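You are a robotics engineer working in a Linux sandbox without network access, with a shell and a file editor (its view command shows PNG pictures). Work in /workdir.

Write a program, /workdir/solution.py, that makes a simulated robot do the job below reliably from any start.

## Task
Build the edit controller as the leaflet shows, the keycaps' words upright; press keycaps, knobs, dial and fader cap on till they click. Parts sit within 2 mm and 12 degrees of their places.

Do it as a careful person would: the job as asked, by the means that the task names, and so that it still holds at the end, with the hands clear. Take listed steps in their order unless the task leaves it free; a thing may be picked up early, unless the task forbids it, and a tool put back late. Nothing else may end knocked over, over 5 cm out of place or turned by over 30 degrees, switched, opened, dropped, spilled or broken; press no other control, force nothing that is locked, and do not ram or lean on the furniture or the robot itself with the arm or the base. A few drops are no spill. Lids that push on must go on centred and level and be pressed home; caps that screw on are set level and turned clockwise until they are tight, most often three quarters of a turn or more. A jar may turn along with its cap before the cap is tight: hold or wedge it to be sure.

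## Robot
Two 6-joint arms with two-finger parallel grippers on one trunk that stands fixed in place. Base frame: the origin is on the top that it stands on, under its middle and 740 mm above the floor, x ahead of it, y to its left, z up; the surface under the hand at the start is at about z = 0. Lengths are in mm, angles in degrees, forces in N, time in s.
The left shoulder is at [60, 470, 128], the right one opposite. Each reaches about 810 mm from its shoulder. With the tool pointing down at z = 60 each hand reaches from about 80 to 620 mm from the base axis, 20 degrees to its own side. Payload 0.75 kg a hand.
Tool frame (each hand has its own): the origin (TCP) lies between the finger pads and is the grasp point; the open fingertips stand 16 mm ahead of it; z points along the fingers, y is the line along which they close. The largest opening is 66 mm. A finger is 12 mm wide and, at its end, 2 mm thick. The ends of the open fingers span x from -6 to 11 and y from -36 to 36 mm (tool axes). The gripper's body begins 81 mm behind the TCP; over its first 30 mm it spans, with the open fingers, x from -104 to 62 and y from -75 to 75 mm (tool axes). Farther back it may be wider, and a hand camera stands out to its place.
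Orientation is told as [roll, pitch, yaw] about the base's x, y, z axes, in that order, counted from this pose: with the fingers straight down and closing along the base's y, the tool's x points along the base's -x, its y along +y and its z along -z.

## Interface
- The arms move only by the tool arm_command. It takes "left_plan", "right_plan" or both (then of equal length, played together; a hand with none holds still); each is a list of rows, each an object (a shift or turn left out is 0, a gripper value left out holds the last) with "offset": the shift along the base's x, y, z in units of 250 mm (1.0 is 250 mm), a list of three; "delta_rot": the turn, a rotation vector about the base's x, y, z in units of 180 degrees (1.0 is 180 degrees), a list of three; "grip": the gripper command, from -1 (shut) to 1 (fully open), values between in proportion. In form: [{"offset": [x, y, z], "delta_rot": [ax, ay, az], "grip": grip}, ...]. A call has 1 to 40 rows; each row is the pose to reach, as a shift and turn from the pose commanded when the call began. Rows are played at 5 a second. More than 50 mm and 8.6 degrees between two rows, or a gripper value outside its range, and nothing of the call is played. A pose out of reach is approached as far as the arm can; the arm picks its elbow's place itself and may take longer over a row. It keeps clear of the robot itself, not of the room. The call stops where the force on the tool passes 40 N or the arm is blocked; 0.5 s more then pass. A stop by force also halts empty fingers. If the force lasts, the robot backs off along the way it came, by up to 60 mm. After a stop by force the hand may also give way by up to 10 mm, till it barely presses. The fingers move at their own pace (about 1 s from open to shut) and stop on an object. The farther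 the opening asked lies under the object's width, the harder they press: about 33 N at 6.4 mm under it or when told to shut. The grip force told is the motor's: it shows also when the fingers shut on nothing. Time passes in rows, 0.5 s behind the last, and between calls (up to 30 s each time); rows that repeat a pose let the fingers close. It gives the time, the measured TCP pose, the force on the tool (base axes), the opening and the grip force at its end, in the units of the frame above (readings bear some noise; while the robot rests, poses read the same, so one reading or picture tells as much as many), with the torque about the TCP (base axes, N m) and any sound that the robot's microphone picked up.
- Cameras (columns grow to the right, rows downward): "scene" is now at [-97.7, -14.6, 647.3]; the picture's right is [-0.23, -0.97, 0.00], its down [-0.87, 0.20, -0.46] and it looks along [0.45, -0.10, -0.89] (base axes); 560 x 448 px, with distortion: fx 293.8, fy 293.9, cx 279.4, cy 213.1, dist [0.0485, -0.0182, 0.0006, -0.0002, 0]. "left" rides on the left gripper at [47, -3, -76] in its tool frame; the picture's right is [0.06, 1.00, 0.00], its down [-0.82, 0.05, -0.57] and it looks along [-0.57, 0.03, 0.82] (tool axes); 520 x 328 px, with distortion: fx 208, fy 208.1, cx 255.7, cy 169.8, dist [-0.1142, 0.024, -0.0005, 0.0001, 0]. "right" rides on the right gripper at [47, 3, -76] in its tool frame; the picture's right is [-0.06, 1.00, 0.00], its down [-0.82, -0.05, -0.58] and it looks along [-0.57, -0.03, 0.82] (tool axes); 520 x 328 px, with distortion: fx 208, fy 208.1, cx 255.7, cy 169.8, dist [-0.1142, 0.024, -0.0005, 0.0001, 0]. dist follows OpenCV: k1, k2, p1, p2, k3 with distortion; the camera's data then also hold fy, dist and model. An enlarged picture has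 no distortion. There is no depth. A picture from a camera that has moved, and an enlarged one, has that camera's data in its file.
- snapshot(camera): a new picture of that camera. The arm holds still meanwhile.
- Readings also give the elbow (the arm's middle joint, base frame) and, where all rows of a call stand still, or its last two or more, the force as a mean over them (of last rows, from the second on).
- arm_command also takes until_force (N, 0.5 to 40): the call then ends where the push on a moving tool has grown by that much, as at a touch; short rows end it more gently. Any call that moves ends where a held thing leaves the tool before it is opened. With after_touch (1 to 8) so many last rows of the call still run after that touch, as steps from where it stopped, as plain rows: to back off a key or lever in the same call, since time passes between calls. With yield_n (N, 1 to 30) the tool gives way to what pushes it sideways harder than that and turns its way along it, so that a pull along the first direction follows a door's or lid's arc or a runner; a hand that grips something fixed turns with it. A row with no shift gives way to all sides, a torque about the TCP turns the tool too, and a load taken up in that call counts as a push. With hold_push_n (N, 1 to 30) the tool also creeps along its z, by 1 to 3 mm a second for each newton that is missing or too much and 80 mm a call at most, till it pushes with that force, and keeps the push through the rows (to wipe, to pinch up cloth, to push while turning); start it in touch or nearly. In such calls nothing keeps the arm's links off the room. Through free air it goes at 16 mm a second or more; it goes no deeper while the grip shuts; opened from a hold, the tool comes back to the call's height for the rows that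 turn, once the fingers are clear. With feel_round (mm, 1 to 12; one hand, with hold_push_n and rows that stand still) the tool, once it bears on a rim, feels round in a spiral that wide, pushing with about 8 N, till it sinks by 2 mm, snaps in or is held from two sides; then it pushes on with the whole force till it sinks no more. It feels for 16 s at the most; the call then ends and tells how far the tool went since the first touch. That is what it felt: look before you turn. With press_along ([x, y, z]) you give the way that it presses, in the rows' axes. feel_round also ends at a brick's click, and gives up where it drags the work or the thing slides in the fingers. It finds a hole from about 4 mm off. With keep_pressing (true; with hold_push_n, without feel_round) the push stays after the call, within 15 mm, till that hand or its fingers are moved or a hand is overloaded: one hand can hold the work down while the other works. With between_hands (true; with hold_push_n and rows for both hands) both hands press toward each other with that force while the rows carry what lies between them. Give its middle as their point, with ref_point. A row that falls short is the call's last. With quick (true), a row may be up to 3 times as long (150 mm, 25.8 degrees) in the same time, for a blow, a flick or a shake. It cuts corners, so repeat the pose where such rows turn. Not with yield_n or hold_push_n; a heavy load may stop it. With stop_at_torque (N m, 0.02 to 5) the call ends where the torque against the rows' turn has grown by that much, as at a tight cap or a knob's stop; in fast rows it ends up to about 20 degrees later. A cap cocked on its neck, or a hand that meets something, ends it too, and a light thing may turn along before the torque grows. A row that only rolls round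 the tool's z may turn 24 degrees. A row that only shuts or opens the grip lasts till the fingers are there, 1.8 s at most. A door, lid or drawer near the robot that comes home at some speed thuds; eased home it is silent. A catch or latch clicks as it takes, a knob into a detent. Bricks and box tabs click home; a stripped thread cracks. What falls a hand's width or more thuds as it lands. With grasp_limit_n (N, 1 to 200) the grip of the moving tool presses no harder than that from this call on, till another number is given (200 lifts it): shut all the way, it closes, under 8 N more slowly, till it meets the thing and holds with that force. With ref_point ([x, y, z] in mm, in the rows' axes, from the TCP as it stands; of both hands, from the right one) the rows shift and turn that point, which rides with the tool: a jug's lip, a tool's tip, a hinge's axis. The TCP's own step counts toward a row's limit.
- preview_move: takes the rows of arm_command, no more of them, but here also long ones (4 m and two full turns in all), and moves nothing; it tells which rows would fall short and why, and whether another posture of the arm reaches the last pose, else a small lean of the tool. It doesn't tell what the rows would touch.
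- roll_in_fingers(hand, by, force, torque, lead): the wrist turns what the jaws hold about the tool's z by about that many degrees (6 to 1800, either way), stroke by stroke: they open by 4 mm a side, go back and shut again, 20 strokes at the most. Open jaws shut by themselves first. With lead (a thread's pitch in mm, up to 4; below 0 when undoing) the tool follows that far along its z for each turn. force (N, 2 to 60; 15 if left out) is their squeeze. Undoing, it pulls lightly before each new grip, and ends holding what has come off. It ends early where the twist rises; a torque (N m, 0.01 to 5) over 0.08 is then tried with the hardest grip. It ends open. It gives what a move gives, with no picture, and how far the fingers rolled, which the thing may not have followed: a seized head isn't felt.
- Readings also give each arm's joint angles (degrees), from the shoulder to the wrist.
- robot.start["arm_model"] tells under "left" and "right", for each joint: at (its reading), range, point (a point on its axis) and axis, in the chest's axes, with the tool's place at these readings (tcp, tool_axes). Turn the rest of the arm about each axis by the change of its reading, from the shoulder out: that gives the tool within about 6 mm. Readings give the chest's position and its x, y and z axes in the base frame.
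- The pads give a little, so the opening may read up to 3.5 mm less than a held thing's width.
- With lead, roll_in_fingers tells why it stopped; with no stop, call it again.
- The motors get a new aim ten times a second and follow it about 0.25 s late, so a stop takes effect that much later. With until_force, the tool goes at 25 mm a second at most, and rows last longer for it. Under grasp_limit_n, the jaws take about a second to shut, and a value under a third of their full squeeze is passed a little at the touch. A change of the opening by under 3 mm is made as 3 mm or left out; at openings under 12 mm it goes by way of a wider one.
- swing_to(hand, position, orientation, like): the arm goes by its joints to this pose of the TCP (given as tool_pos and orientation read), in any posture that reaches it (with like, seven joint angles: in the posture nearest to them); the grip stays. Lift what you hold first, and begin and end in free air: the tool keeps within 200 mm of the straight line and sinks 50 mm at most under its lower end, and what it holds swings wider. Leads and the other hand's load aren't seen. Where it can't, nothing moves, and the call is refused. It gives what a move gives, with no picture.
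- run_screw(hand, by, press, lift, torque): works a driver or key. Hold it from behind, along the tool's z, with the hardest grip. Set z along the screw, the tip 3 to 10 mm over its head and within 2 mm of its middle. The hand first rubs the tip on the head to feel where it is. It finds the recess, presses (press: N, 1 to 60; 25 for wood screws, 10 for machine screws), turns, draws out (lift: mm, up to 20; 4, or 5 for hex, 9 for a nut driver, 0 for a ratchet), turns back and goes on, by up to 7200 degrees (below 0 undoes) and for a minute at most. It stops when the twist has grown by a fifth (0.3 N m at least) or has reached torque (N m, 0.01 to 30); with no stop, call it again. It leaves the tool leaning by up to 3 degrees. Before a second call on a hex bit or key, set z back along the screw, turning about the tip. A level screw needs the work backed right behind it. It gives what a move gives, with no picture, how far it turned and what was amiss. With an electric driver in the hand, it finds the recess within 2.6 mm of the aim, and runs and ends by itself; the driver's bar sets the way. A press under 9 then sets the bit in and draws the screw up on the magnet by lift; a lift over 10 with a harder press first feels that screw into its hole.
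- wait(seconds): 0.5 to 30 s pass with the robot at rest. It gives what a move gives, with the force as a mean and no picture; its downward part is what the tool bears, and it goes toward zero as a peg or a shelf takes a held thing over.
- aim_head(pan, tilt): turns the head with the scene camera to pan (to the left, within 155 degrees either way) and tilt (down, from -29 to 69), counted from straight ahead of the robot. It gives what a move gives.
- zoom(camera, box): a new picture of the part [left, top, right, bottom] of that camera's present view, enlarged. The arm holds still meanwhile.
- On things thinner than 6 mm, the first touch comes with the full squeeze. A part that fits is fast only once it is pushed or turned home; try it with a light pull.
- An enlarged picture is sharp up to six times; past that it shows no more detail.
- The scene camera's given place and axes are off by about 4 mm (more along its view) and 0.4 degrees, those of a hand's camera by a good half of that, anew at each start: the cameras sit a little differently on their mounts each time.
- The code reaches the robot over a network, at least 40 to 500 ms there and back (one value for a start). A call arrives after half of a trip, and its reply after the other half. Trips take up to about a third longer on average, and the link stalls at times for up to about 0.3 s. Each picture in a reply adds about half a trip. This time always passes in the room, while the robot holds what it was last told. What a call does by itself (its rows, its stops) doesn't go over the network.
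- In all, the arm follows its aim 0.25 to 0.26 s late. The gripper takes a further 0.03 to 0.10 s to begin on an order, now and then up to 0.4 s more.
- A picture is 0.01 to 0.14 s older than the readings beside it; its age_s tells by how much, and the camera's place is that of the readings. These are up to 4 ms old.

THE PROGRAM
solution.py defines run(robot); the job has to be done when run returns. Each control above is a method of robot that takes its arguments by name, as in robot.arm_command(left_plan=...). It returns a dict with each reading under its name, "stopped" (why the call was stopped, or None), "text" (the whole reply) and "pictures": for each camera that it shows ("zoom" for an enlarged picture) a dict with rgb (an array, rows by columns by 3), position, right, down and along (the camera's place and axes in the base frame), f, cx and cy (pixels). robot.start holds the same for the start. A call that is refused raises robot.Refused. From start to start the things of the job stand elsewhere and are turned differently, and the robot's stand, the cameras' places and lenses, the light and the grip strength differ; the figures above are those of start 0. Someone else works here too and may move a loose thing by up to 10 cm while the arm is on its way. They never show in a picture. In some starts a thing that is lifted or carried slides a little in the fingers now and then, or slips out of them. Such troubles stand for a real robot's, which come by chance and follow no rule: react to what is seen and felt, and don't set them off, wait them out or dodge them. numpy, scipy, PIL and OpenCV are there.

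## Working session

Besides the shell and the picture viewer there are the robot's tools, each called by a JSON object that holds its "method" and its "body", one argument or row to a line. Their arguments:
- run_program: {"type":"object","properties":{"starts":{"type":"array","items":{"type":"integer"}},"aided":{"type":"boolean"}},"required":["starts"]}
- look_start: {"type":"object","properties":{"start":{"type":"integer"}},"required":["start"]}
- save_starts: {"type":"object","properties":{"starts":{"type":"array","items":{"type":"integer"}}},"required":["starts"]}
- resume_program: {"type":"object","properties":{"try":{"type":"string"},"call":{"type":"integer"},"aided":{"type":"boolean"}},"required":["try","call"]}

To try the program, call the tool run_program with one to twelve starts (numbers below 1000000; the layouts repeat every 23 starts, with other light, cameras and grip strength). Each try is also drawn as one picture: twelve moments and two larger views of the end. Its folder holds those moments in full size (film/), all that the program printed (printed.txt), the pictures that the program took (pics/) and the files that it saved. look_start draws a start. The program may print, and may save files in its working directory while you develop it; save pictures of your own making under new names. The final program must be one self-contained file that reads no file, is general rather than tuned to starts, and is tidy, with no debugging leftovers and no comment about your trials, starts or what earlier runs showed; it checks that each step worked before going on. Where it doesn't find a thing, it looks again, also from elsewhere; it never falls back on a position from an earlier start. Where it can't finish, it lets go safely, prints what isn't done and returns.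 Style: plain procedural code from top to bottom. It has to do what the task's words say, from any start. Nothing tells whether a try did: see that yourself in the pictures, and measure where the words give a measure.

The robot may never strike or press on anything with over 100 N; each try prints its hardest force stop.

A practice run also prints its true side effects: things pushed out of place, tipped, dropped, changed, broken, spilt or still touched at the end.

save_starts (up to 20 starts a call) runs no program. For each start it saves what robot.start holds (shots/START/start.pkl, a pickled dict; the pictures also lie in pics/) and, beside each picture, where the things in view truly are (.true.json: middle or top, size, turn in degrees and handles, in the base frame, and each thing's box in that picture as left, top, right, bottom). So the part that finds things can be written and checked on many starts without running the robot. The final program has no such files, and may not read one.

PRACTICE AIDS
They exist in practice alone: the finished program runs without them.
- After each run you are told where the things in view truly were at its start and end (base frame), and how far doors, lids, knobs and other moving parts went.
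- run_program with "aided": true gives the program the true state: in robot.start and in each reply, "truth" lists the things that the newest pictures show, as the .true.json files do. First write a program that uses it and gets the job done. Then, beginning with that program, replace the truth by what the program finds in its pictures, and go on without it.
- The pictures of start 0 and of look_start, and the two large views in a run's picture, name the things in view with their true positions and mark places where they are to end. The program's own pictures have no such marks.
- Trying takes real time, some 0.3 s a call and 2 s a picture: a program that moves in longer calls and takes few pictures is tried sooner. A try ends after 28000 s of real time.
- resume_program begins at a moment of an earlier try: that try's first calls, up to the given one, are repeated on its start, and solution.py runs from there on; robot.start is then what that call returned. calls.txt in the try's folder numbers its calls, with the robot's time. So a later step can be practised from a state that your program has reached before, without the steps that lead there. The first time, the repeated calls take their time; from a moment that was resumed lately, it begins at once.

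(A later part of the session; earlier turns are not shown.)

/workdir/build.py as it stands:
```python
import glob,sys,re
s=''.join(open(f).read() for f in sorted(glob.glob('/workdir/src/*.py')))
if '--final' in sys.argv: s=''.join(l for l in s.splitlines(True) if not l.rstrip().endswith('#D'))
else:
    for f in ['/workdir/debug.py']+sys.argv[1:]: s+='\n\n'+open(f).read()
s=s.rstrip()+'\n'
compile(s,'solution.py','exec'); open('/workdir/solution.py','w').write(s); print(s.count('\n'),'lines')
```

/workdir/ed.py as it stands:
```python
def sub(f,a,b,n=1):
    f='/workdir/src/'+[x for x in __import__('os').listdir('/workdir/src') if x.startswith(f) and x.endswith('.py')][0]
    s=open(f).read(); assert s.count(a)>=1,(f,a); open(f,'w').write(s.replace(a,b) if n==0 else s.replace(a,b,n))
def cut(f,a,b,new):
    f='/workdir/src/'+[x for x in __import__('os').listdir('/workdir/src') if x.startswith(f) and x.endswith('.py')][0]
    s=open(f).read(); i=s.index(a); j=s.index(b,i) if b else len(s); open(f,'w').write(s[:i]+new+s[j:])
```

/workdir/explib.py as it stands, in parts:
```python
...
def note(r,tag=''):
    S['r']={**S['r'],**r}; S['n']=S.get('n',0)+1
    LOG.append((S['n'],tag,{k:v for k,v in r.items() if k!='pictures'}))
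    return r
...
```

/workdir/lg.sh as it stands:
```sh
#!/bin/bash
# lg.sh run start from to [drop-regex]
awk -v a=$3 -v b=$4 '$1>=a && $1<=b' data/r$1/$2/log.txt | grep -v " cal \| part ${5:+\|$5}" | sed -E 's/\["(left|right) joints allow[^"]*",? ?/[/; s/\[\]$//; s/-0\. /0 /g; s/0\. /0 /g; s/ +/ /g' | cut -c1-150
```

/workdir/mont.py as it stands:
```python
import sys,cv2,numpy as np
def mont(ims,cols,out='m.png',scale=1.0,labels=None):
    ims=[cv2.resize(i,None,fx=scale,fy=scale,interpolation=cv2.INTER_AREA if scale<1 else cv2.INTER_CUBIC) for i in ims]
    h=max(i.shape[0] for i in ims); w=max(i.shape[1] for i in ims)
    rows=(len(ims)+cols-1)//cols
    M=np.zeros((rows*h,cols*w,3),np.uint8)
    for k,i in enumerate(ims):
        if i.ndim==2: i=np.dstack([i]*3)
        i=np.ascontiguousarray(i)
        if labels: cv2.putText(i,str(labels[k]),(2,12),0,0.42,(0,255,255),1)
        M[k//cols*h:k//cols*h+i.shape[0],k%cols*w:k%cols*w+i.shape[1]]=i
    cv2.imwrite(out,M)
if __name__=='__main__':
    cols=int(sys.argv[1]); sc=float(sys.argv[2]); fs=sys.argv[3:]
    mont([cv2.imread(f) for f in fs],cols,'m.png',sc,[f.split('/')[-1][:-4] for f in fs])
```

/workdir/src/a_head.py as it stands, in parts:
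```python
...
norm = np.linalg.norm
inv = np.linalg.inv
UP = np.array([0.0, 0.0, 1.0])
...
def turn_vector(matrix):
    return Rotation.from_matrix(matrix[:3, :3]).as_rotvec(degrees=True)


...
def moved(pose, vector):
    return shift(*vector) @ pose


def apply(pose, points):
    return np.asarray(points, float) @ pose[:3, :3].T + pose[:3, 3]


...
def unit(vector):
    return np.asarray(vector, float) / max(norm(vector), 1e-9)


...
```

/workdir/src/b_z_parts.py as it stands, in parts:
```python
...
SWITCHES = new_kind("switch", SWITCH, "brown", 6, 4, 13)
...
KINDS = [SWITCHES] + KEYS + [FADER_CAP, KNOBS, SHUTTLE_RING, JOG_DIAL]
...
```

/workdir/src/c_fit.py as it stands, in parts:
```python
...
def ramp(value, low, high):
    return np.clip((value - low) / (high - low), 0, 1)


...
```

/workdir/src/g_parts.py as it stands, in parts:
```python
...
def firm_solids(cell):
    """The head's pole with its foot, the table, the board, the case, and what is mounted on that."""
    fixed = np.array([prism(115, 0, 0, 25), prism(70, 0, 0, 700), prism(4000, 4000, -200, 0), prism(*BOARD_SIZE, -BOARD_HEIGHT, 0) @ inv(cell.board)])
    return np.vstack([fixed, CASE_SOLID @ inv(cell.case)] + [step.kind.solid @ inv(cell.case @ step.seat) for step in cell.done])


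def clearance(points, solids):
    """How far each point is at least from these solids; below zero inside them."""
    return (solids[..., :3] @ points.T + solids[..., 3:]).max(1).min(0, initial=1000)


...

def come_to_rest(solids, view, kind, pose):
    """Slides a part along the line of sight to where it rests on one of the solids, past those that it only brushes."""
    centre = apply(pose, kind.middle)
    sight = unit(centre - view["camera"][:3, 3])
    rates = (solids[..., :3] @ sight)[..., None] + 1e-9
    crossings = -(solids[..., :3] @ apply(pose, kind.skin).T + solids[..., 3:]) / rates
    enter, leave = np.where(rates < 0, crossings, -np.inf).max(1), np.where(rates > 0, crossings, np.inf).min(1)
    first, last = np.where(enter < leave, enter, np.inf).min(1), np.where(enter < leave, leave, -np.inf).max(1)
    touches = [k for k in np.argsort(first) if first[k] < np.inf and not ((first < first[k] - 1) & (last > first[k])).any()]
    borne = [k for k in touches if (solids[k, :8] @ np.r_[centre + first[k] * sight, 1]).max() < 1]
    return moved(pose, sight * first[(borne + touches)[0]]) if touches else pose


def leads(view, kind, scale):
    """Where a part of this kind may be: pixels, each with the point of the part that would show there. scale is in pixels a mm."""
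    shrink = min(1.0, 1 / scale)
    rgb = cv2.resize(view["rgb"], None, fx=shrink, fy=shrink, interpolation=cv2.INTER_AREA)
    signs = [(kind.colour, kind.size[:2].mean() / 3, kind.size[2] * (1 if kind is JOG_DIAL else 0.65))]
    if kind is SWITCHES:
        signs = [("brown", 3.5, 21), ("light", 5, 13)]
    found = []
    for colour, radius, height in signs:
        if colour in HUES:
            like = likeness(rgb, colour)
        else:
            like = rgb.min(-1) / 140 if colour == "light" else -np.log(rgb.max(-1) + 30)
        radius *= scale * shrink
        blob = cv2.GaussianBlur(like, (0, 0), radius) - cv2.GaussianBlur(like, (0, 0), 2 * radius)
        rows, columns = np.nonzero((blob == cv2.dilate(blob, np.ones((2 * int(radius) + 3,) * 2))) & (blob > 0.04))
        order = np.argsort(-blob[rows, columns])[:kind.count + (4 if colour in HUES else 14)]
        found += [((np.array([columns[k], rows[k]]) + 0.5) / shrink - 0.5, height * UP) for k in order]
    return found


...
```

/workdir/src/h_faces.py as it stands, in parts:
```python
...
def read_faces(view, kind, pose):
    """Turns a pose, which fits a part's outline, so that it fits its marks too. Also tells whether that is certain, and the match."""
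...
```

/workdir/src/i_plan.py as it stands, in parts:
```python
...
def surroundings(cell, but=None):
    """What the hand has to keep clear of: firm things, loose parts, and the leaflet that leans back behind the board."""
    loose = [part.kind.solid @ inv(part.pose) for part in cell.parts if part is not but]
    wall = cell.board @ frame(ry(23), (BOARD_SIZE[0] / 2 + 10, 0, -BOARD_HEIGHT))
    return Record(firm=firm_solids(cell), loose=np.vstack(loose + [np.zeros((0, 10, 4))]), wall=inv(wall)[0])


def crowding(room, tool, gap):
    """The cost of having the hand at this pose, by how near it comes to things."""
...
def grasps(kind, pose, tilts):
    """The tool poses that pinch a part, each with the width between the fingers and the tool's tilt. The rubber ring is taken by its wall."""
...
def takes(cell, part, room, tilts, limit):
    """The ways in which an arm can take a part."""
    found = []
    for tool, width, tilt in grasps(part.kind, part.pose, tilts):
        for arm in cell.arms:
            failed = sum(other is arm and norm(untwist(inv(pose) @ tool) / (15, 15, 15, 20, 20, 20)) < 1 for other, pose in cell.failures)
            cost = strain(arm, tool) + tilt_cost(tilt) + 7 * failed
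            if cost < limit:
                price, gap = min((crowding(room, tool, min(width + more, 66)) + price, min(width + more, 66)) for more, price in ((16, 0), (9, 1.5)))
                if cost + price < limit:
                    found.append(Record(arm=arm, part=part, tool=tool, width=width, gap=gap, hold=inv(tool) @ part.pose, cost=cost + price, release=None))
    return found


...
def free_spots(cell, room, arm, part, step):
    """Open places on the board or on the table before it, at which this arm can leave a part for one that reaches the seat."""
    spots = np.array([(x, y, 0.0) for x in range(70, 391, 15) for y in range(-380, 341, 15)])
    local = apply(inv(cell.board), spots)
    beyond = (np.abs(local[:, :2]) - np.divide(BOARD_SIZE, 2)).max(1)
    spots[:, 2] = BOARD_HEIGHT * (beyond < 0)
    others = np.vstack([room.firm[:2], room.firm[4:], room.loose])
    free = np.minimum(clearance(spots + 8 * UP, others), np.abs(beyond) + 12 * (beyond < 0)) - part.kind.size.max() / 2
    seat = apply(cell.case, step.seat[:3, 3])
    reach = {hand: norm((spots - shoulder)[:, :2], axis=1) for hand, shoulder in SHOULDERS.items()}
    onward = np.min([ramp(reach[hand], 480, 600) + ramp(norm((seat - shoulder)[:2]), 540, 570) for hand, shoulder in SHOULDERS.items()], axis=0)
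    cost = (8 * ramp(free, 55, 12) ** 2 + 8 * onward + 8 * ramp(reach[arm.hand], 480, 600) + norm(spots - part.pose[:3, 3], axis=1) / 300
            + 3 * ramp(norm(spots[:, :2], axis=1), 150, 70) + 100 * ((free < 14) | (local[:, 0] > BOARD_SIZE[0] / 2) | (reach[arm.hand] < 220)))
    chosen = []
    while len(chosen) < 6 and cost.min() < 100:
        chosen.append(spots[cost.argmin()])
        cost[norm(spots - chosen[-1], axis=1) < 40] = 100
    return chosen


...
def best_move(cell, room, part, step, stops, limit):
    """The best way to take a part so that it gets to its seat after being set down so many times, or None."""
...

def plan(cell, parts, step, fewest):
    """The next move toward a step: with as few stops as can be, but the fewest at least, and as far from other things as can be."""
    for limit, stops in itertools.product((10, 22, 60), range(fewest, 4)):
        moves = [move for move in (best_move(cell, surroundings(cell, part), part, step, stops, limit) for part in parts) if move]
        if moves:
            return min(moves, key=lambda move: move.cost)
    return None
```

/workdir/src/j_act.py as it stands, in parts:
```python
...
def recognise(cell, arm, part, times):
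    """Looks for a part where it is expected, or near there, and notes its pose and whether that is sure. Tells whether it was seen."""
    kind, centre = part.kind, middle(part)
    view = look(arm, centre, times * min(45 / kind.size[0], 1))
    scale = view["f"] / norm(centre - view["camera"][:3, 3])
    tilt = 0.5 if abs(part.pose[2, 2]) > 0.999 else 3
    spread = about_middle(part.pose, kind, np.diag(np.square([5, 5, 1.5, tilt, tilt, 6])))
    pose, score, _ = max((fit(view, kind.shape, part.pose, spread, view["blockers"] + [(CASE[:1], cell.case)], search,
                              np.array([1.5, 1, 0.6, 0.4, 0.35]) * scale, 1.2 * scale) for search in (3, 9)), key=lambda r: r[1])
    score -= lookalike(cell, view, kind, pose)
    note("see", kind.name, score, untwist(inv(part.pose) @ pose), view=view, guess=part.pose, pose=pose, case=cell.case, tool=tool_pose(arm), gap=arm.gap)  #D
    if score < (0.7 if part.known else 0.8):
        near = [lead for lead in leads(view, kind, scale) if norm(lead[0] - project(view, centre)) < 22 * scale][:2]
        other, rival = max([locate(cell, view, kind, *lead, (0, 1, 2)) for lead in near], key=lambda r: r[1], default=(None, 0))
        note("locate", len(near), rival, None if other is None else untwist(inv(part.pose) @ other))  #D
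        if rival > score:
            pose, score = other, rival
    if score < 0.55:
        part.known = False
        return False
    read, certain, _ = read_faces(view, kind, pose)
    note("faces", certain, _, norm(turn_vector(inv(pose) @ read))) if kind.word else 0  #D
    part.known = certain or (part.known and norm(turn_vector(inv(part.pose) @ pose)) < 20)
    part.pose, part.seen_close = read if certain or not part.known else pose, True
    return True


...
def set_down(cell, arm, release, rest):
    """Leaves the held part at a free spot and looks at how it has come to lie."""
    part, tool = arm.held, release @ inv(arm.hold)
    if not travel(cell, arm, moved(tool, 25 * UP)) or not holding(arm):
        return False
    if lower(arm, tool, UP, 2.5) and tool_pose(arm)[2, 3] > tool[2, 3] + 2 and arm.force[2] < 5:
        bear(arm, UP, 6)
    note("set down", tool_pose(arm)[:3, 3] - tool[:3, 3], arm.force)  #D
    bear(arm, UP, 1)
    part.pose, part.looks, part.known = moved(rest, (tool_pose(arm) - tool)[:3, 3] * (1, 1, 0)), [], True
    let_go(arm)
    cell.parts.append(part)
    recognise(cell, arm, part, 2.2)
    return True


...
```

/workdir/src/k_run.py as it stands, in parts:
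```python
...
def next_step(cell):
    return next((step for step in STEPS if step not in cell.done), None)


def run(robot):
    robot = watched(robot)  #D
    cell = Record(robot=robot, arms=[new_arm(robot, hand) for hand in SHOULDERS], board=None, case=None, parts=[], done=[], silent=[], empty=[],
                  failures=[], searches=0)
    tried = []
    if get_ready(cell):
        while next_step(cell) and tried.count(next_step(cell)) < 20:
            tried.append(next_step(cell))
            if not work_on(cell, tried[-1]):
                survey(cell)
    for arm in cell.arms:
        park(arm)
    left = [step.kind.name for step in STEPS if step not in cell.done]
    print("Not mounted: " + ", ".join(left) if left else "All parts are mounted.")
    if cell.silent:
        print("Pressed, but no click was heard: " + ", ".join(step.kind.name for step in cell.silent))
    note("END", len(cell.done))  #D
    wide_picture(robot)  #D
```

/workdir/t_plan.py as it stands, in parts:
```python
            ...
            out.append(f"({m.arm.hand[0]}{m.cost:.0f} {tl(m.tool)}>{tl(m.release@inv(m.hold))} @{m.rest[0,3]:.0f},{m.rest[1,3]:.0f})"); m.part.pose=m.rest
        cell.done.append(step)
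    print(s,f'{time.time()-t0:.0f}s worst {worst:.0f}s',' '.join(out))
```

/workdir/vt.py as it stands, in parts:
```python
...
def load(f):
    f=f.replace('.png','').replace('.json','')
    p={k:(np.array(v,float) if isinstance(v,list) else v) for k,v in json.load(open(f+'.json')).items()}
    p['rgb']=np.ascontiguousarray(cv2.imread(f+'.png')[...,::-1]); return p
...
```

View /workdir/data/r26/111/film.png

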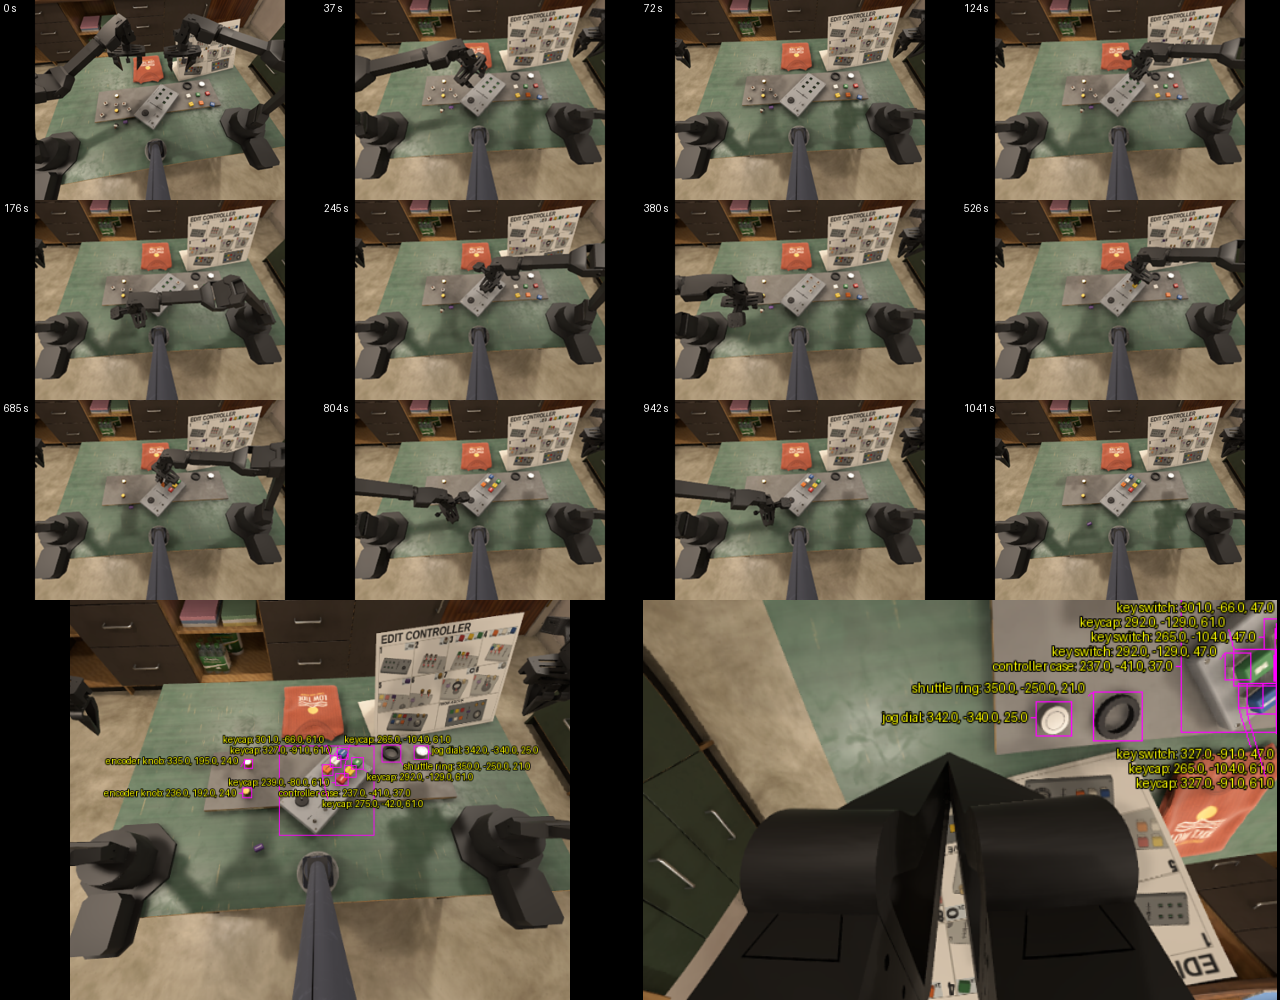

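```bash
cd /workdir; ./lg.sh 26 111 449 545 CREEP | head -60; python3 - <<'E'
import pickle,numpy as np
np.set_printoptions(precision=2,suppress=True,linewidth=200)
L=pickle.load(open('data/r26/111/log.pkl','rb'))
for l in L:
    if l['tag']=='see' and 'fader' in l['args'][0]:
        p=l['pose']; g=l['guess']
        print(l['call'],round(l['args'][1],2),'up in part frame: guess',g[2,:3],'seen',p[2,:3],'mid',p[:3,3]+8*p[:3,2],'z axis',p[:3,2], 'tool z',l['tool'][:3,2])
E
```

```text
449 705s inspect fader cap left 1.94
452 711s see fader cap 0.92 [-1. 2.4 0.2 -0.8 0.2 0.9]
452 711s MOVE fader cap left 4.73 [173.3 141.6 18.4] 0.00 40.00 [119. 138.1 7. ]
454 713s see fader cap 0.83 [0.6 0.2 -1.2 -10.2 0.2 2. ]
456 716s closed in [0.7 -1.2 -0.6] [1.1 -0.9 1.8]
457 718s shut 23.50 24.00
461 727s set down [0.4 -0.3 2.4] [-0.9 -0.8 0.9]
465 732s see fader cap 0.89 [0.1 3.7 3.3 -10.7 5.3 2.6]
465 732s MOVE fader cap left 41.67 [116.4 144.1 15.8] 0.00 33.00 [121.1 139.9 7. ]
467 734s see fader cap 0.86 [-0.8 -0.3 -0.5 0 0.8 4.9]
469 736s closed in [0.4 0.2 0.5] [0.3 -0.5 1. ]
470 738s shut 24.20 24.00
473 746s set down [0.9 -0.8 1.9] [0.1 -0.1 1.6]
477 750s see fader cap 0.87 [-3.1 5.1 10.7 -1. 15.9 -0.1]
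477 750s MOVE fader cap left 30.95 [110.1 147.4 15.7] 0.00 40.00 [119. 138.1 7. ]
479 752s see fader cap 0.94 [-0.7 -0.4 -2. -7.9 -0.3 1.8]
481 755s closed in [0.7 -1. 0.3] [0.1 -0.5 2.3]
482 757s shut 23.50 24.00
485 763s set down [0.5 -0.2 1.6] [-0.5 0.5 1.6]
489 767s see fader cap 0.87 [-2.7 3.1 4.3 -11.4 0.3 0.6]
489 767s MOVE fader cap left 21.76 [112.9 144.1 16.3] 0.00 40.00 [121.1 139.9 7. ]
491 769s see fader cap 0.89 [-0.9 -0.6 -0.4 0.1 0.7 4.7]
493 772s closed in [0 0.7 -0.3] [-0.1 -0.7 1.9]
494 773s shut 23.50 24.00
498 782s set down [2.2 -0.6 1.9] [-0.3 0.5 0.8]
502 786s see fader cap 0.85 [1.1 4.1 0.1 -4.3 -5.8 -3.1]
502 786s MOVE fader cap left 37.30 [120.8 142.5 16.3] 0.00 33.00 [119. 138.1 7. ]
504 788s see fader cap 0.93 [0.2 0.1 -1.5 -4.1 -1.7 -0.1]
506 792s closed in [0.8 0.1 0.4] [0 0.3 2. ]
507 793s shut 23.50 24.00
511 802s set down [1. 0.5 2. ] [-0.3 -0.4 0.3]
515 806s see fader cap 0.92 [0.4 4.4 1.1 -0.4 -2.2 0.5]
515 806s MOVE fader cap left 18.62 [112.7 144.9 16.5] 0.00 32.00 [122.9 146.4 7. ]
517 810s see fader cap 0.96 [-0.4 -0.8 -0.2 -0.8 -0.3 0 ]
519 813s closed in [-1. 0 0.1] [0.5 -0.5 1.9]
520 815s shut 15.00 16.00
524 825s set down [0.7 -0.3 2. ] [-0.6 -1.4 0.9]
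528 829s see fader cap 0.82 [-1.1 2.4 0.1 -0.3 2.1 0.9]
528 829s MOVE fader cap left 4.42 [116.5 139.5 18.5] 0.00 32.00 [122.9 146.4 7. ]
530 831s see fader cap 0.82 [0.2 0.3 0.3 1.4 0.3 -0.3]
534 836s closed in [-0.9 0.1 -1.7] [0 0.1 0 ]
535 837s shut 15.20 16.00
539 844s set down [0.4 -0.1 2.2] [0.5 -1.4 0.9]
543 849s see fader cap 0.66 [1.3 4.6 0.5 1. -5.5 -0.5]
543 849s locate 1 0.57 [10.7 -5. 9.1 73.1 -73.1 -66.9]
543 849s MOVE fader cap left 19.57 [119.5 147.9 16.5] 0.00 40.00 [113.6 137.1 7. ]
545 855s see fader cap 0.93 [0.5 -2.7 -0.5 -12.4 0.9 0.2]
545 855s MOVE fader cap left 7.15 [112.3 146.6 17.5] 0.00 40.00 [122.5 147.7 7. ]
452 0.92 up in part frame: guess [-0. -1. -0.] seen [-0.02 -1.   -0.01] mid [169.31 141.18   4.41] z axis [-1.   -0.06 -0.01] tool z [ 0.25 -0.01 -0.97]
454 0.83 up in part frame: guess [-0.02 -1.   -0.01] seen [-0.05 -0.98 -0.19] mid [170.6  141.86   2.8 ] z axis [-0.98 -0.06 -0.19] tool z [ 0.01 -0.02 -1.  ]
465 0.89 up in part frame: guess [-0. -1. -0.] seen [-0.04 -0.98 -0.19] mid [114.31 147.55   1.84] z axis [-0.41  0.89 -0.19] tool z [ 0.  0. -1.]
467 0.86 up in part frame: guess [-0.04 -0.98 -0.19] seen [-0.12 -0.97 -0.19] mid [113.84 146.88   2.26] z axis [-0.4   0.9  -0.19] tool z [-0.03 -0.03 -1.  ]
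477 0.87 up in part frame: guess [-0. -1.  0.] seen [ 0.   -1.   -0.02] mid [107.87 150.74   1.72] z axis [-0.56  0.83 -0.02] tool z [-0.14  0.11 -0.98]
479 0.94 up in part frame: guess [ 0.   -1.   -0.02] seen [-0.03 -0.99 -0.16] mid [108.45 148.56   1.01] z axis [-0.56  0.81 -0.16] tool z [ 0.01 -0.   -1.  ]
489 0.87 up in part frame: guess [ 0. -1.  0.] seen [-0.01 -0.98 -0.2 ] mid [110.85 147.5    2.35] z axis [-0.49  0.85 -0.2 ] tool z [-0.  0. -1.]
491 0.89 up in part frame: guess [-0.01 -0.98 -0.2 ] seen [-0.09 -0.98 -0.2 ] mid [110.33 146.87   3.03] z axis [-0.47  0.86 -0.2 ] tool z [-0.01 -0.01 -1.  ]
502 0.85 up in part frame: guess [-0. -1.  0.] seen [ 0.05 -1.   -0.08] mid [117.86 145.27   2.29] z axis [-0.82  0.56 -0.08] tool z [-0.14  0.12 -0.98]
504 0.93 up in part frame: guess [ 0.05 -1.   -0.08] seen [ 0.05 -0.99 -0.15] mid [119.1  144.37   1.73] z axis [-0.83  0.54 -0.15] tool z [ 0.03  0.03 -1.  ]
515 0.92 up in part frame: guess [-0. -1.  0.] seen [-0.01 -1.   -0.01] mid [116.14 146.98   2.52] z axis [-0.53  0.85 -0.01] tool z [-0.03  0.06 -1.  ]
517 0.96 up in part frame: guess [-0.01 -1.   -0.01] seen [-0.01 -1.   -0.02] mid [115.87 146.55   3.22] z axis [-0.54  0.84 -0.02] tool z [ 0.01 -0.01 -1.  ]
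528 0.82 up in part frame: guess [-0. -1. -0.] seen [-0.02 -1.   -0.01] mid [116.03 143.5    4.54] z axis [-0.99 -0.14 -0.01] tool z [ 0.01 -0.01 -1.  ]
530 0.82 up in part frame: guess [-0.02 -1.   -0.01] seen [-0.01 -1.    0.02] mid [115.7  143.71   4.39] z axis [-0.99 -0.13  0.02] tool z [ 0.01  0.   -1.  ]
543 0.66 up in part frame: guess [-0. -1. -0.] seen [ 0.01 -1.    0.02] mid [115.61 146.93   2.51] z axis [-0.96 -0.27  0.02] tool z [ 0.    0.01 -1.  ]
545 0.93 up in part frame: guess [ 0.01 -1.    0.02] seen [ 0.01 -0.98 -0.2 ] mid [116.15 147.7    3.51] z axis [-0.95 -0.25 -0.2 ] tool z [-0.  0. -1.]
548 0.95 up in part frame: guess [ 0.01 -0.98 -0.2 ] seen [-0.   -1.   -0.01] mid [115.2  147.43   3.5 ] z axis [-0.97 -0.25 -0.01] tool z [ 0.  0. -1.]
559 0.9 up in part frame: guess [-0. -1.  0.] seen [-0.03 -1.    0.03] mid [116.59 146.52   3.5 ] z axis [-0.96 -0.27  0.03] tool z [-0.17 -0.07 -0.98]
561 0.7 up in part frame: guess [-0.03 -1.    0.03] seen [ 0.02 -1.    0.01] mid [116.7  145.78   3.04] z axis [-0.96 -0.28  0.01] tool z [-0.02 -0.01 -1.  ]
572 0.66 up in part frame: guess [-0. -1.  0.] seen [-0.   -1.    0.01] mid [115.81 148.95   1.88] z axis [-0.97 -0.25  0.01] tool z [ 0.    0.02 -1.  ]
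574 0.91 up in part frame: guess [-0.   -1.    0.01] seen [-0.02 -0.98 -0.2 ] mid [116.27 149.34   3.53] z axis [-0.95 -0.22 -0.2 ] tool z [-0.   -0.01 -1.  ]
577 0.96 up in part frame: guess [-0.02 -0.98 -0.2 ] seen [-0.   -1.   -0.02] mid [115.28 148.96   3.29] z axis [-0.97 -0.22 -0.02] tool z [ 0.01 -0.03 -1.  ]
587 0.94 up in part frame: guess [-0. -1.  0.] seen [-0.03 -1.    0.04] mid [117.65 144.52   3.81] z axis [-0.94 -0.33  0.04] tool z [-0.17 -0.08 -0.98]
589 0.73 up in part frame: guess [-0.03 -1.    0.04] seen [ 0.01 -1.    0.01] mid [117.85 143.38   1.71] z axis [-0.94 -0.34  0.01] tool z [-0.03 -0.01 -1.  ]
599 0.71 up in part frame: guess [-0. -1.  0.] seen [ 0.   -1.    0.03] mid [114.42 147.46   2.65] z axis [-0.98 -0.2   0.03] tool z [-0.    0.01 -1.  ]
601 0.92 up in part frame: guess [ 0.   -1.    0.03] seen [ 0.01 -0.98 -0.2 ] mid [115.4  147.92   3.69] z axis [-0.97 -0.17 -0.2 ] tool z [-0. -0. -1.]
603 0.96 up in part frame: guess [ 0.01 -0.98 -0.2 ] seen [-0.04 -0.97 -0.23] mid [114.89 147.75   4.36] z axis [-0.96 -0.16 -0.23] tool z [ 0.    0.01 -1.  ]
613 0.9 up in part frame: guess [ 0. -1.  0.] seen [ 0.03 -1.    0.  ] mid [117.67 145.51   1.9 ] z axis [-0.65  0.76  0.  ] tool z [-0.14  0.11 -0.98]
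615 0.94 up in part frame: guess [ 0.03 -1.    0.  ] seen [ 0.01 -1.   -0.02] mid [116.57 144.53   2.98] z axis [-0.65  0.76 -0.02] tool z [ 0. -0. -1.]
625 0.75 up in part frame: guess [-0. -1.  0.] seen [ 0.04 -1.   -0.02] mid [115.11 147.43   3.91] z axis [-0.98 -0.18 -0.02] tool z [ 0.01 -0.04 -1.  ]
627 0.84 up in part frame: guess [ 0.04 -1.   -0.02] seen [ 0.03 -1.   -0.01] mid [114.94 147.9    4.42] z axis [-0.99 -0.16 -0.01] tool z [ 0.02  0.01 -1.  ]
637 0.91 up in part frame: guess [-0. -1. -0.] seen [-0.01 -1.   -0.01] mid [117.84 145.08   5.28] z axis [-0.99 -0.17 -0.01] tool z [ 0.01 -0.05 -1.  ]
639 0.85 up in part frame: guess [-0.01 -1.   -0.01] seen [-0.01 -1.    0.03] mid [117.51 144.61   3.72] z axis [-0.99 -0.16  0.03] tool z [ 0.41  0.05 -0.91]
649 0.53 up in part frame: guess [-0. -0.  1.] seen [-0. -0.  1.] mid [ 73.8 144.7   4.4] z axis [-0.  0.  1.] tool z [-0.73 -0.27 -0.63]
651 0.88 up in part frame: guess [ 0.03 -0.97 -0.24] seen [ 0.   -0.96 -0.27] mid [ 75.73 145.47   5.29] z axis [-0.89 -0.38 -0.27] tool z [-0.22 -0.14 -0.97]
```

```bash
cd /workdir; cat > t_down.py <<'E'
from dev import *
import re,glob
np.set_printoptions(precision=1,suppress=True,linewidth=200)
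rows=[]
for d in sorted(glob.glob(sys.argv[1] if len(sys.argv)>1 else 'data/r2[126]/*')):
    L=pickle.load(open(d+'/log.pkl','rb')); lines=open(d+'/log.txt').read().split('\n')
    sees=[l for l in L if l['tag']=='see']
    for ln in lines:
        if 'set down' in ln:
            c=int(ln.split()[0]); v=[float(x) for x in re.findall(r'-?\d+\.\d*',ln.split('down')[1])]
            b=[s for s in sees if s['call']<c][-1]; a=[s for s in sees if s['call']>c][0]
            kind=[k for k in KINDS if k.name==a['args'][0]][0]
            low=lambda p:apply(p,kind.points)[:,2].min()
            sup=lambda z: 15*(z>8)
            rows.append((d[5:],kind.name[:6],np.array([low(b['pose'])-sup(low(b['pose'])),v[2],v[5],low(a['pose'])-sup(low(a['guess'])),norm((a['pose']-a['guess'])[:2,3]),norm(turn_vector(inv(a['pose'])@a['guess'])),a['args'][1]*10]),a['guess'][:3,3]))
A=np.array([r[2] for r in rows])
print(len(rows),'cols: sunk at pick, z at release, force, sunk after, shift, turn, score')
for q in (2,10,50,90,98): print(q,np.percentile(A,q,axis=0))
for r in rows:
    if r[2][5]>8 or r[2][6]<6 or abs(r[2][0])>3 or r[2][4]>4: print(*r)
E
python3 t_down.py
```

```text
199 cols: sunk at pick, z at release, force, sunk after, shift, turn, score
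2 [-5.6 -0.6  0.2 -5.4  0.3  0.1  6.3]
10 [-1.8  0.3  0.8 -1.9  0.6  0.2  6.8]
50 [1.  1.3 1.9 0.7 1.4 0.8 8.4]
90 [2.1 2.2 7.3 1.9 3.8 2.4 9.1]
98 [2.4 3.  9.6 2.6 5.8 7.9 9.8]
r21/46 switch [1.3 2.6 7.8 1.3 4.5 0.4 7.5] [116.5 158.9   0. ]
r21/46 BACK k [2.  1.5 7.9 2.1 1.5 0.5 5.3] [ 253.8 -351.4   15. ]
r21/46 PLAY k [3.3 3.  9.4 1.3 1.2 0.2 9.9] [ 251.3 -288.4   15. ]
r21/46 knob [1.7 2.7 4.  1.4 4.9 1.6 7.6] [130.5  39.3   0. ]
r21/47 fader  [-1.8 -0.3  2.7 -1.1  5.4  1.5  8.5] [115.8  -4.5   0. ]
r21/48 BACK k [1.1 1.9 3.1 0.3 3.9 0.9 6. ] [115.7  98.9   0. ]
r21/53 switch [1.1 0.3 8.7 0.7 4.2 2.9 8.2] [ 72.7 232.8   0. ]
r21/53 PLAY k [ 1.4  3.  10.8  1.2  6.8  0.9  8.6] [  74.7 -227.7    0. ]
r21/62 knob [1.7 2.1 4.1 1.6 4.2 3.6 9.1] [99.7 68.8  0. ]
r21/65 fader  [-3.6  0.2  0.9 -0.5  2.5  0.8  8.5] [128.1 143.    0. ]
r21/68 MARK k [1.9 1.7 2.  0.7 6.2 1.5 9.8] [ 118.2 -198.3    0. ]
r22/77 BACK k [1.  0.3 2.5 0.2 4.8 0.2 5.8] [ 133.3 -259.1    0. ]
r22/89 switch [-1.1  1.9  2.2 -0.7  5.5  0.9  8.6] [100.4  84.6   0. ]
r22/89 knob [-5.4  1.7  1.1 -0.6  4.1  2.   8.2] [311.8 187.9  15. ]
r26/110 BACK k [ 1.   1.6  7.1 -0.2  4.2  0.7  6.7] [ 118.4 -242.     0. ]
r26/111 switch [-1.   1.5  0.8 -1.1  5.8  0.4  8.8] [100.3  84.7   0. ]
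r26/111 switch [-1.1  1.9  1.6 -1.   6.1  1.2  8.8] [99.3 84.9  0. ]
r26/111 fader  [-5.6  2.4  0.9 -6.4  3.3 12.2  8.9] [119.2 137.5   7. ]
r26/111 fader  [-6.7  1.9  1.6 -5.4 11.2 15.9  8.7] [122.6 139.6   7. ]
r26/111 fader  [-7.   1.6  1.6 -5.7  5.1 11.4  8.7] [119.2 138.3   7. ]
r26/111 fader  [-5.7  1.9  0.8 -5.6  1.1  7.8  8.5] [123.8 139.8   7. ]
r26/111 fader  [-6.5  2.   0.3 -4.6  1.2  2.3  9.2] [120.6 139.    7. ]
r26/111 fader  [-4.   2.   0.9 -2.6  1.1  2.3  8.2] [123.8 145.7   7. ]
r26/111 fader  [-3.6  1.6  0.  -3.9  1.   5.   9. ] [124.5 149.6   7. ]
r26/111 fader  [-4.2  2.6  0.7 -5.2  3.4  4.3  6.6] [123.9 147.5   7. ]
r26/111 fader  [-3.8  1.6  1.4 -3.7  2.3  2.9  9.4] [123.5 148.8   7. ]
r26/111 fader  [-5.4  1.2  0.5 -4.6  3.2  2.4  7.1] [123.  145.9   7. ]
r26/111 fader  [-4.1  1.4  1.2 -5.4  0.5  9.5  9. ] [123.3 139.7   7. ]
r26/111 fader  [-4.2  1.   1.1 -3.6  2.1  2.6  7.5] [123.2 146.8   7. ]
r26/111 fader  [-3.6  0.3  1.5 -3.6  1.2  2.3  5.3] [ 72.6 144.7   0. ]
r26/112 switch [1.8 0.7 1.8 1.3 4.3 1.8 8.3] [100.4  84.1   0. ]
r26/119 switch [0.8 0.3 4.  0.4 4.3 0.9 8.6] [115.6 144.5   0. ]
r26/135 switch [-1.6  1.2  1.7 -2.1  4.   1.7  7.9] [100.1  84.8   0. ]
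```

```bash
cd /workdir; ls data/r21/65/pics | wc -l; grep "fader" data/r21/65/log.txt | cut -c1-140; cat v.py; du -sh data runs
```

```text
406
67 80s part fader cap 0.77 [172. 154.2 14.2] 67.60 False
127 191s part fader cap 0.76 [173.9 155.3  9.7] 68.01 False
445 782s inspect fader cap left 0.14
449 791s see fader cap 0.61 [-0.1 -2.6 -3.2 -3.7 1.5 -7.3]
449 791s MOVE fader cap left 10.00 [161.3 155.1 15.5] 35.00 40.00 [130. 145.  0.]
451 796s see fader cap 0.82 [0.1 1.2 -1.7 -5.9 -0.4 -1.8]
464 823s see fader cap 0.85 [0.2 -2.5 -0.5 -0.2 -0.  0.8]
464 823s MOVE fader cap left 0.13 [127.4 138.2 21.5] -0.00 30.00 None
466 828s see fader cap 0.88 [0.2 0.4 -0.3 -0.1 0.1 -0.3]
474 839s hold fader cap 0.90 [-0.4 0.6 -0.6 0. -0.7 0. ]
477 844s set on fader cap 0 [-0.4 0.2 2.5] [-0.4 0.1 2.7 -0.3 -0.4 -0.2] [1.6 -5.3 1.3]
483 851s after fader cap 0.92 [-0.4 0.4 1.5 -0.1 0.1 -0.3]
# v.py RUN START tag call[,call..]  -> m.png with overlays
from dev import *
import os
def entries(run,s): return pickle.load(open(f'/workdir/data/r{run}/{s}/log.pkl','rb'))
def vw(run,s,e):
    v=dict(e['view']); d=f'/workdir/data/r{run}/{s}/pics/'
    cs=[int(l.split()[0]) for l in open(d+'../calls.txt') if l.split()[-1] in('zoom','snapshot')]
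    fs=sorted(glob.glob(d+'*.png'),key=lambda f:int(os.path.basename(f).split('_')[0]))[3:]
    f=fs[cs.index(v['call'])]
    rgb=cv2.imread(f)[...,::-1]
    w=v['white']
    v['rgb']=np.minimum(cv2.GaussianBlur(np.asarray(rgb,np.float32),(0,0),0.7)/np.float32(w),np.float32(255/max(w))); v['blockers']=[]
    return v
KN={k.name:k for k in KINDS}
if __name__=='__main__':
    run,s=sys.argv[1:3]; ims=[]
    calls=[int(c) for c in sys.argv[3].split(',')]
    for e in entries(run,s):
        if e['call'] in calls and 'view' in e and e['tag'] in('after','see','hold','case'):
            v=vw(run,s,e); sh=CASE if e['tag']=='case' else KN[e['args'][0]].shape
            ims.append(overlay(v,[(sh,e['guess'])])); ims.append(overlay(v,[(sh,e['pose'])]))
    cv2.imwrite('m.png',np.vstack([np.hstack(ims[i:i+2]) for i in range(0,len(ims),2)]))
def head(run,s,e):
    d=f'/workdir/data/r{run}/{s}/pics/'
    cs=[int(l.split()[0]) for l in open(d+'../calls.txt') if l.split()[-1] in('zoom','snapshot')]
    kinds=[l.split()[-1] for l in open(d+'../calls.txt') if l.split()[-1] in('zoom','snapshot')]
    fs=sorted(glob.glob(d+'*.png'),key=lambda f:int(os.path.basename(f).split('_')[0]))[3:]
    j=cs.index(e['call']); i=j
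    while kinds[i]!='snapshot': i-=1
    tiles=[]
    for f in fs[i+1:j+1]:
        p=json.load(open(f[:-3]+'json')); p['rgb']=cv2.imread(f)[...,::-1]; tiles.append(p)
    pic=stitched(tiles); v=as_view(pic,e['view']['camera']); return as_view(pic,e['view']['camera'],case_colour(v,e['pose']))
2.9G	data
146M	runs
```

```bash
cd /workdir; python3 v.py 21 65 449,451,464; python3 -c "
import cv2; print(cv2.imread('/workdir/m.png').shape)"
```

```text
(981, 1040, 3)
```

View /workdir/m.png

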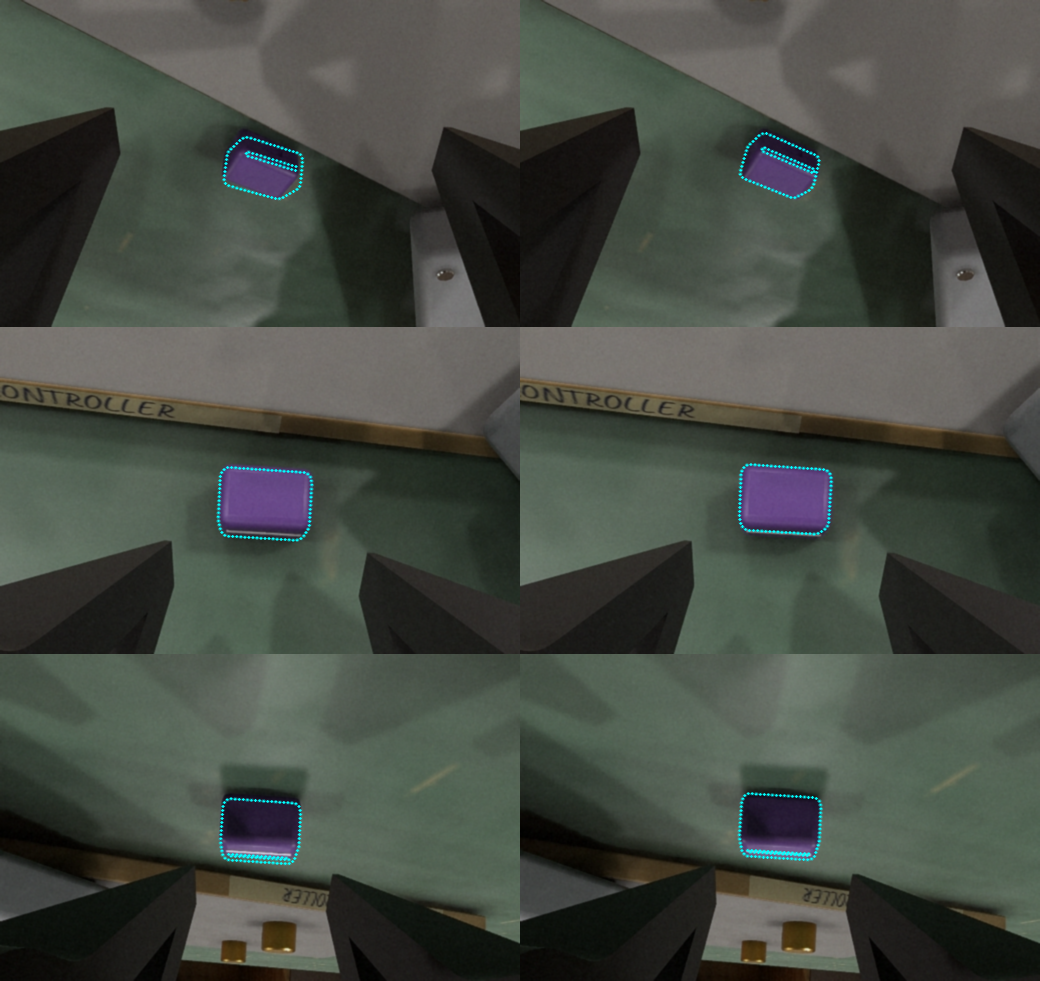

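```bash
cd /workdir; python3 - <<'E'
from ed import *
sub('g_','''def come_to_rest(''','''def sunk(solids, kind, pose):
    """How deep a part would lie in the table or the board."""
    return max(-clearance(apply(pose, kind.points), solids[2:4]).min(), 0)


def come_to_rest(''')
sub('j_','''    tilt = 0.5 if abs(part.pose[2, 2]) > 0.999 else 3
''','''    tilt = 0.5 if np.abs(part.pose[2, 2 * (kind is SWITCHES):3]).max() > 0.999 else 3
''')
sub('j_','''    read, certain, _ = read_faces(view, kind, pose)
    note("faces", certain, _,''','''    sight = unit(centre - view["camera"][:3, 3])
    pose = moved(pose, sight / min(sight[2], -0.5) * max(sunk(firm_solids(cell), kind, pose) - 1.5, 0))
    read, certain, _ = read_faces(view, kind, pose)
    note("faces", certain, _,''')
sub('i_','''    found = []
    for tool, width, tilt in grasps(part.kind, part.pose, tilts):
''','''    found, lift = [], min(sunk(room.firm, part.kind, part.pose), 3) * UP
    for tool, width, tilt in grasps(part.kind, part.pose, tilts):
''')
sub('i_','''                price, gap = min((crowding(room, tool, min(width + more, 66)) + price, min(width + more, 66)) for more, price in ((16, 0), (9, 1.5)))
''','''                gaps = [(0, min(width + 16, 66)), (1.5, min(width + 9, 66))]
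                price, gap = min((price + crowding(room, moved(tool, lift), gap), gap) for price, gap in gaps)
''')
sub('i_','''            + 3 * ramp(norm(spots[:, :2], axis=1), 150, 70) + 100 *''','''            + 3 * ramp(norm(spots[:, :2], axis=1), 150, 70) + sum(3 * (norm(spots - other, axis=1) < 40) for other in cell.stops[:-1])
            + 100 *''')
cut('i_','def plan(cell',None,'''def plan(cell, parts, step, fewest):
    """The next move toward a step, as far from other things as can be, and with few stops but the fewest at least.

    The more stops the step has taken already, the more it counts to need few.
    """
    weight = 0.3 + 0.4 * len(cell.stops[1:])
    for rank, stops in sorted(itertools.product(range(3), range(fewest, 4)), key=lambda pair: pair[0] + weight * pair[1]):
        moves = [move for move in (best_move(cell, surroundings(cell, part), part, step, stops, (10, 22, 60)[rank]) for part in parts) if move]
        if moves:
            return min(moves, key=lambda move: move.cost)
    return None
''')
sub('j_','''    cell.parts.append(part)
    recognise(cell, arm, part, 2.2)''','''    cell.parts.append(part)
    cell.stops.append(rest[:3, 3])
    recognise(cell, arm, part, 2.2)''')
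sub('j_','''        cell.done.append(step)
    return step in cell.done''','''        cell.done, cell.stops = cell.done + [step], []
    return step in cell.done''')
sub('k_','''                  failures=[], searches=0)''','''                  failures=[], stops=[], searches=0)''')
sub('k_','tried.count(next_step(cell)) < 20','tried.count(next_step(cell)) < 30')
E
python3 build.py; grep -n "cell = Record\|Record(robot" t_*.py | head; cat t_plan.py | head -40
```

```text
1693 lines
from bundle import *
P=pickle.load(open('data/parts.pkl','rb'))
def mkarm(h): return Record(hand=h,errors=np.zeros(18))
for s,v,L,C in scene_views():
    if sys.argv[1:] and str(s) not in sys.argv[1:]: continue
    cell=Record(failures=[],board=L,case=C,done=[],arms=[mkarm('left'),mkarm('right')],parts=[Record(kind=KINDS[k],pose=read_faces(v,KINDS[k],p)[0]) for k,p in P[s]])
    out=[];t0=time.time();worst=0
    for step in STEPS:
        for n in range(5):
            t1=time.time(); m=plan(cell,[p for p in cell.parts if p.kind is step.kind],step,0); worst=max(worst,time.time()-t1)
            if m is None: out.append(step.kind.name[:4]+':NONE'); break
            tl=lambda T:round(np.degrees(np.arcsin(T[2,0])))
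            if m.release is None:
                out.append(f"{step.kind.name[:4]}:{m.arm.hand[0]}{m.cost:.0f}"); cell.parts=[p for p in cell.parts if p is not m.part]; break
            out.append(f"({m.arm.hand[0]}{m.cost:.0f} {tl(m.tool)}>{tl(m.release@inv(m.hold))} @{m.rest[0,3]:.0f},{m.rest[1,3]:.0f})"); m.part.pose=m.rest
        cell.done.append(step)
    print(s,f'{time.time()-t0:.0f}s worst {worst:.0f}s',' '.join(out))
```

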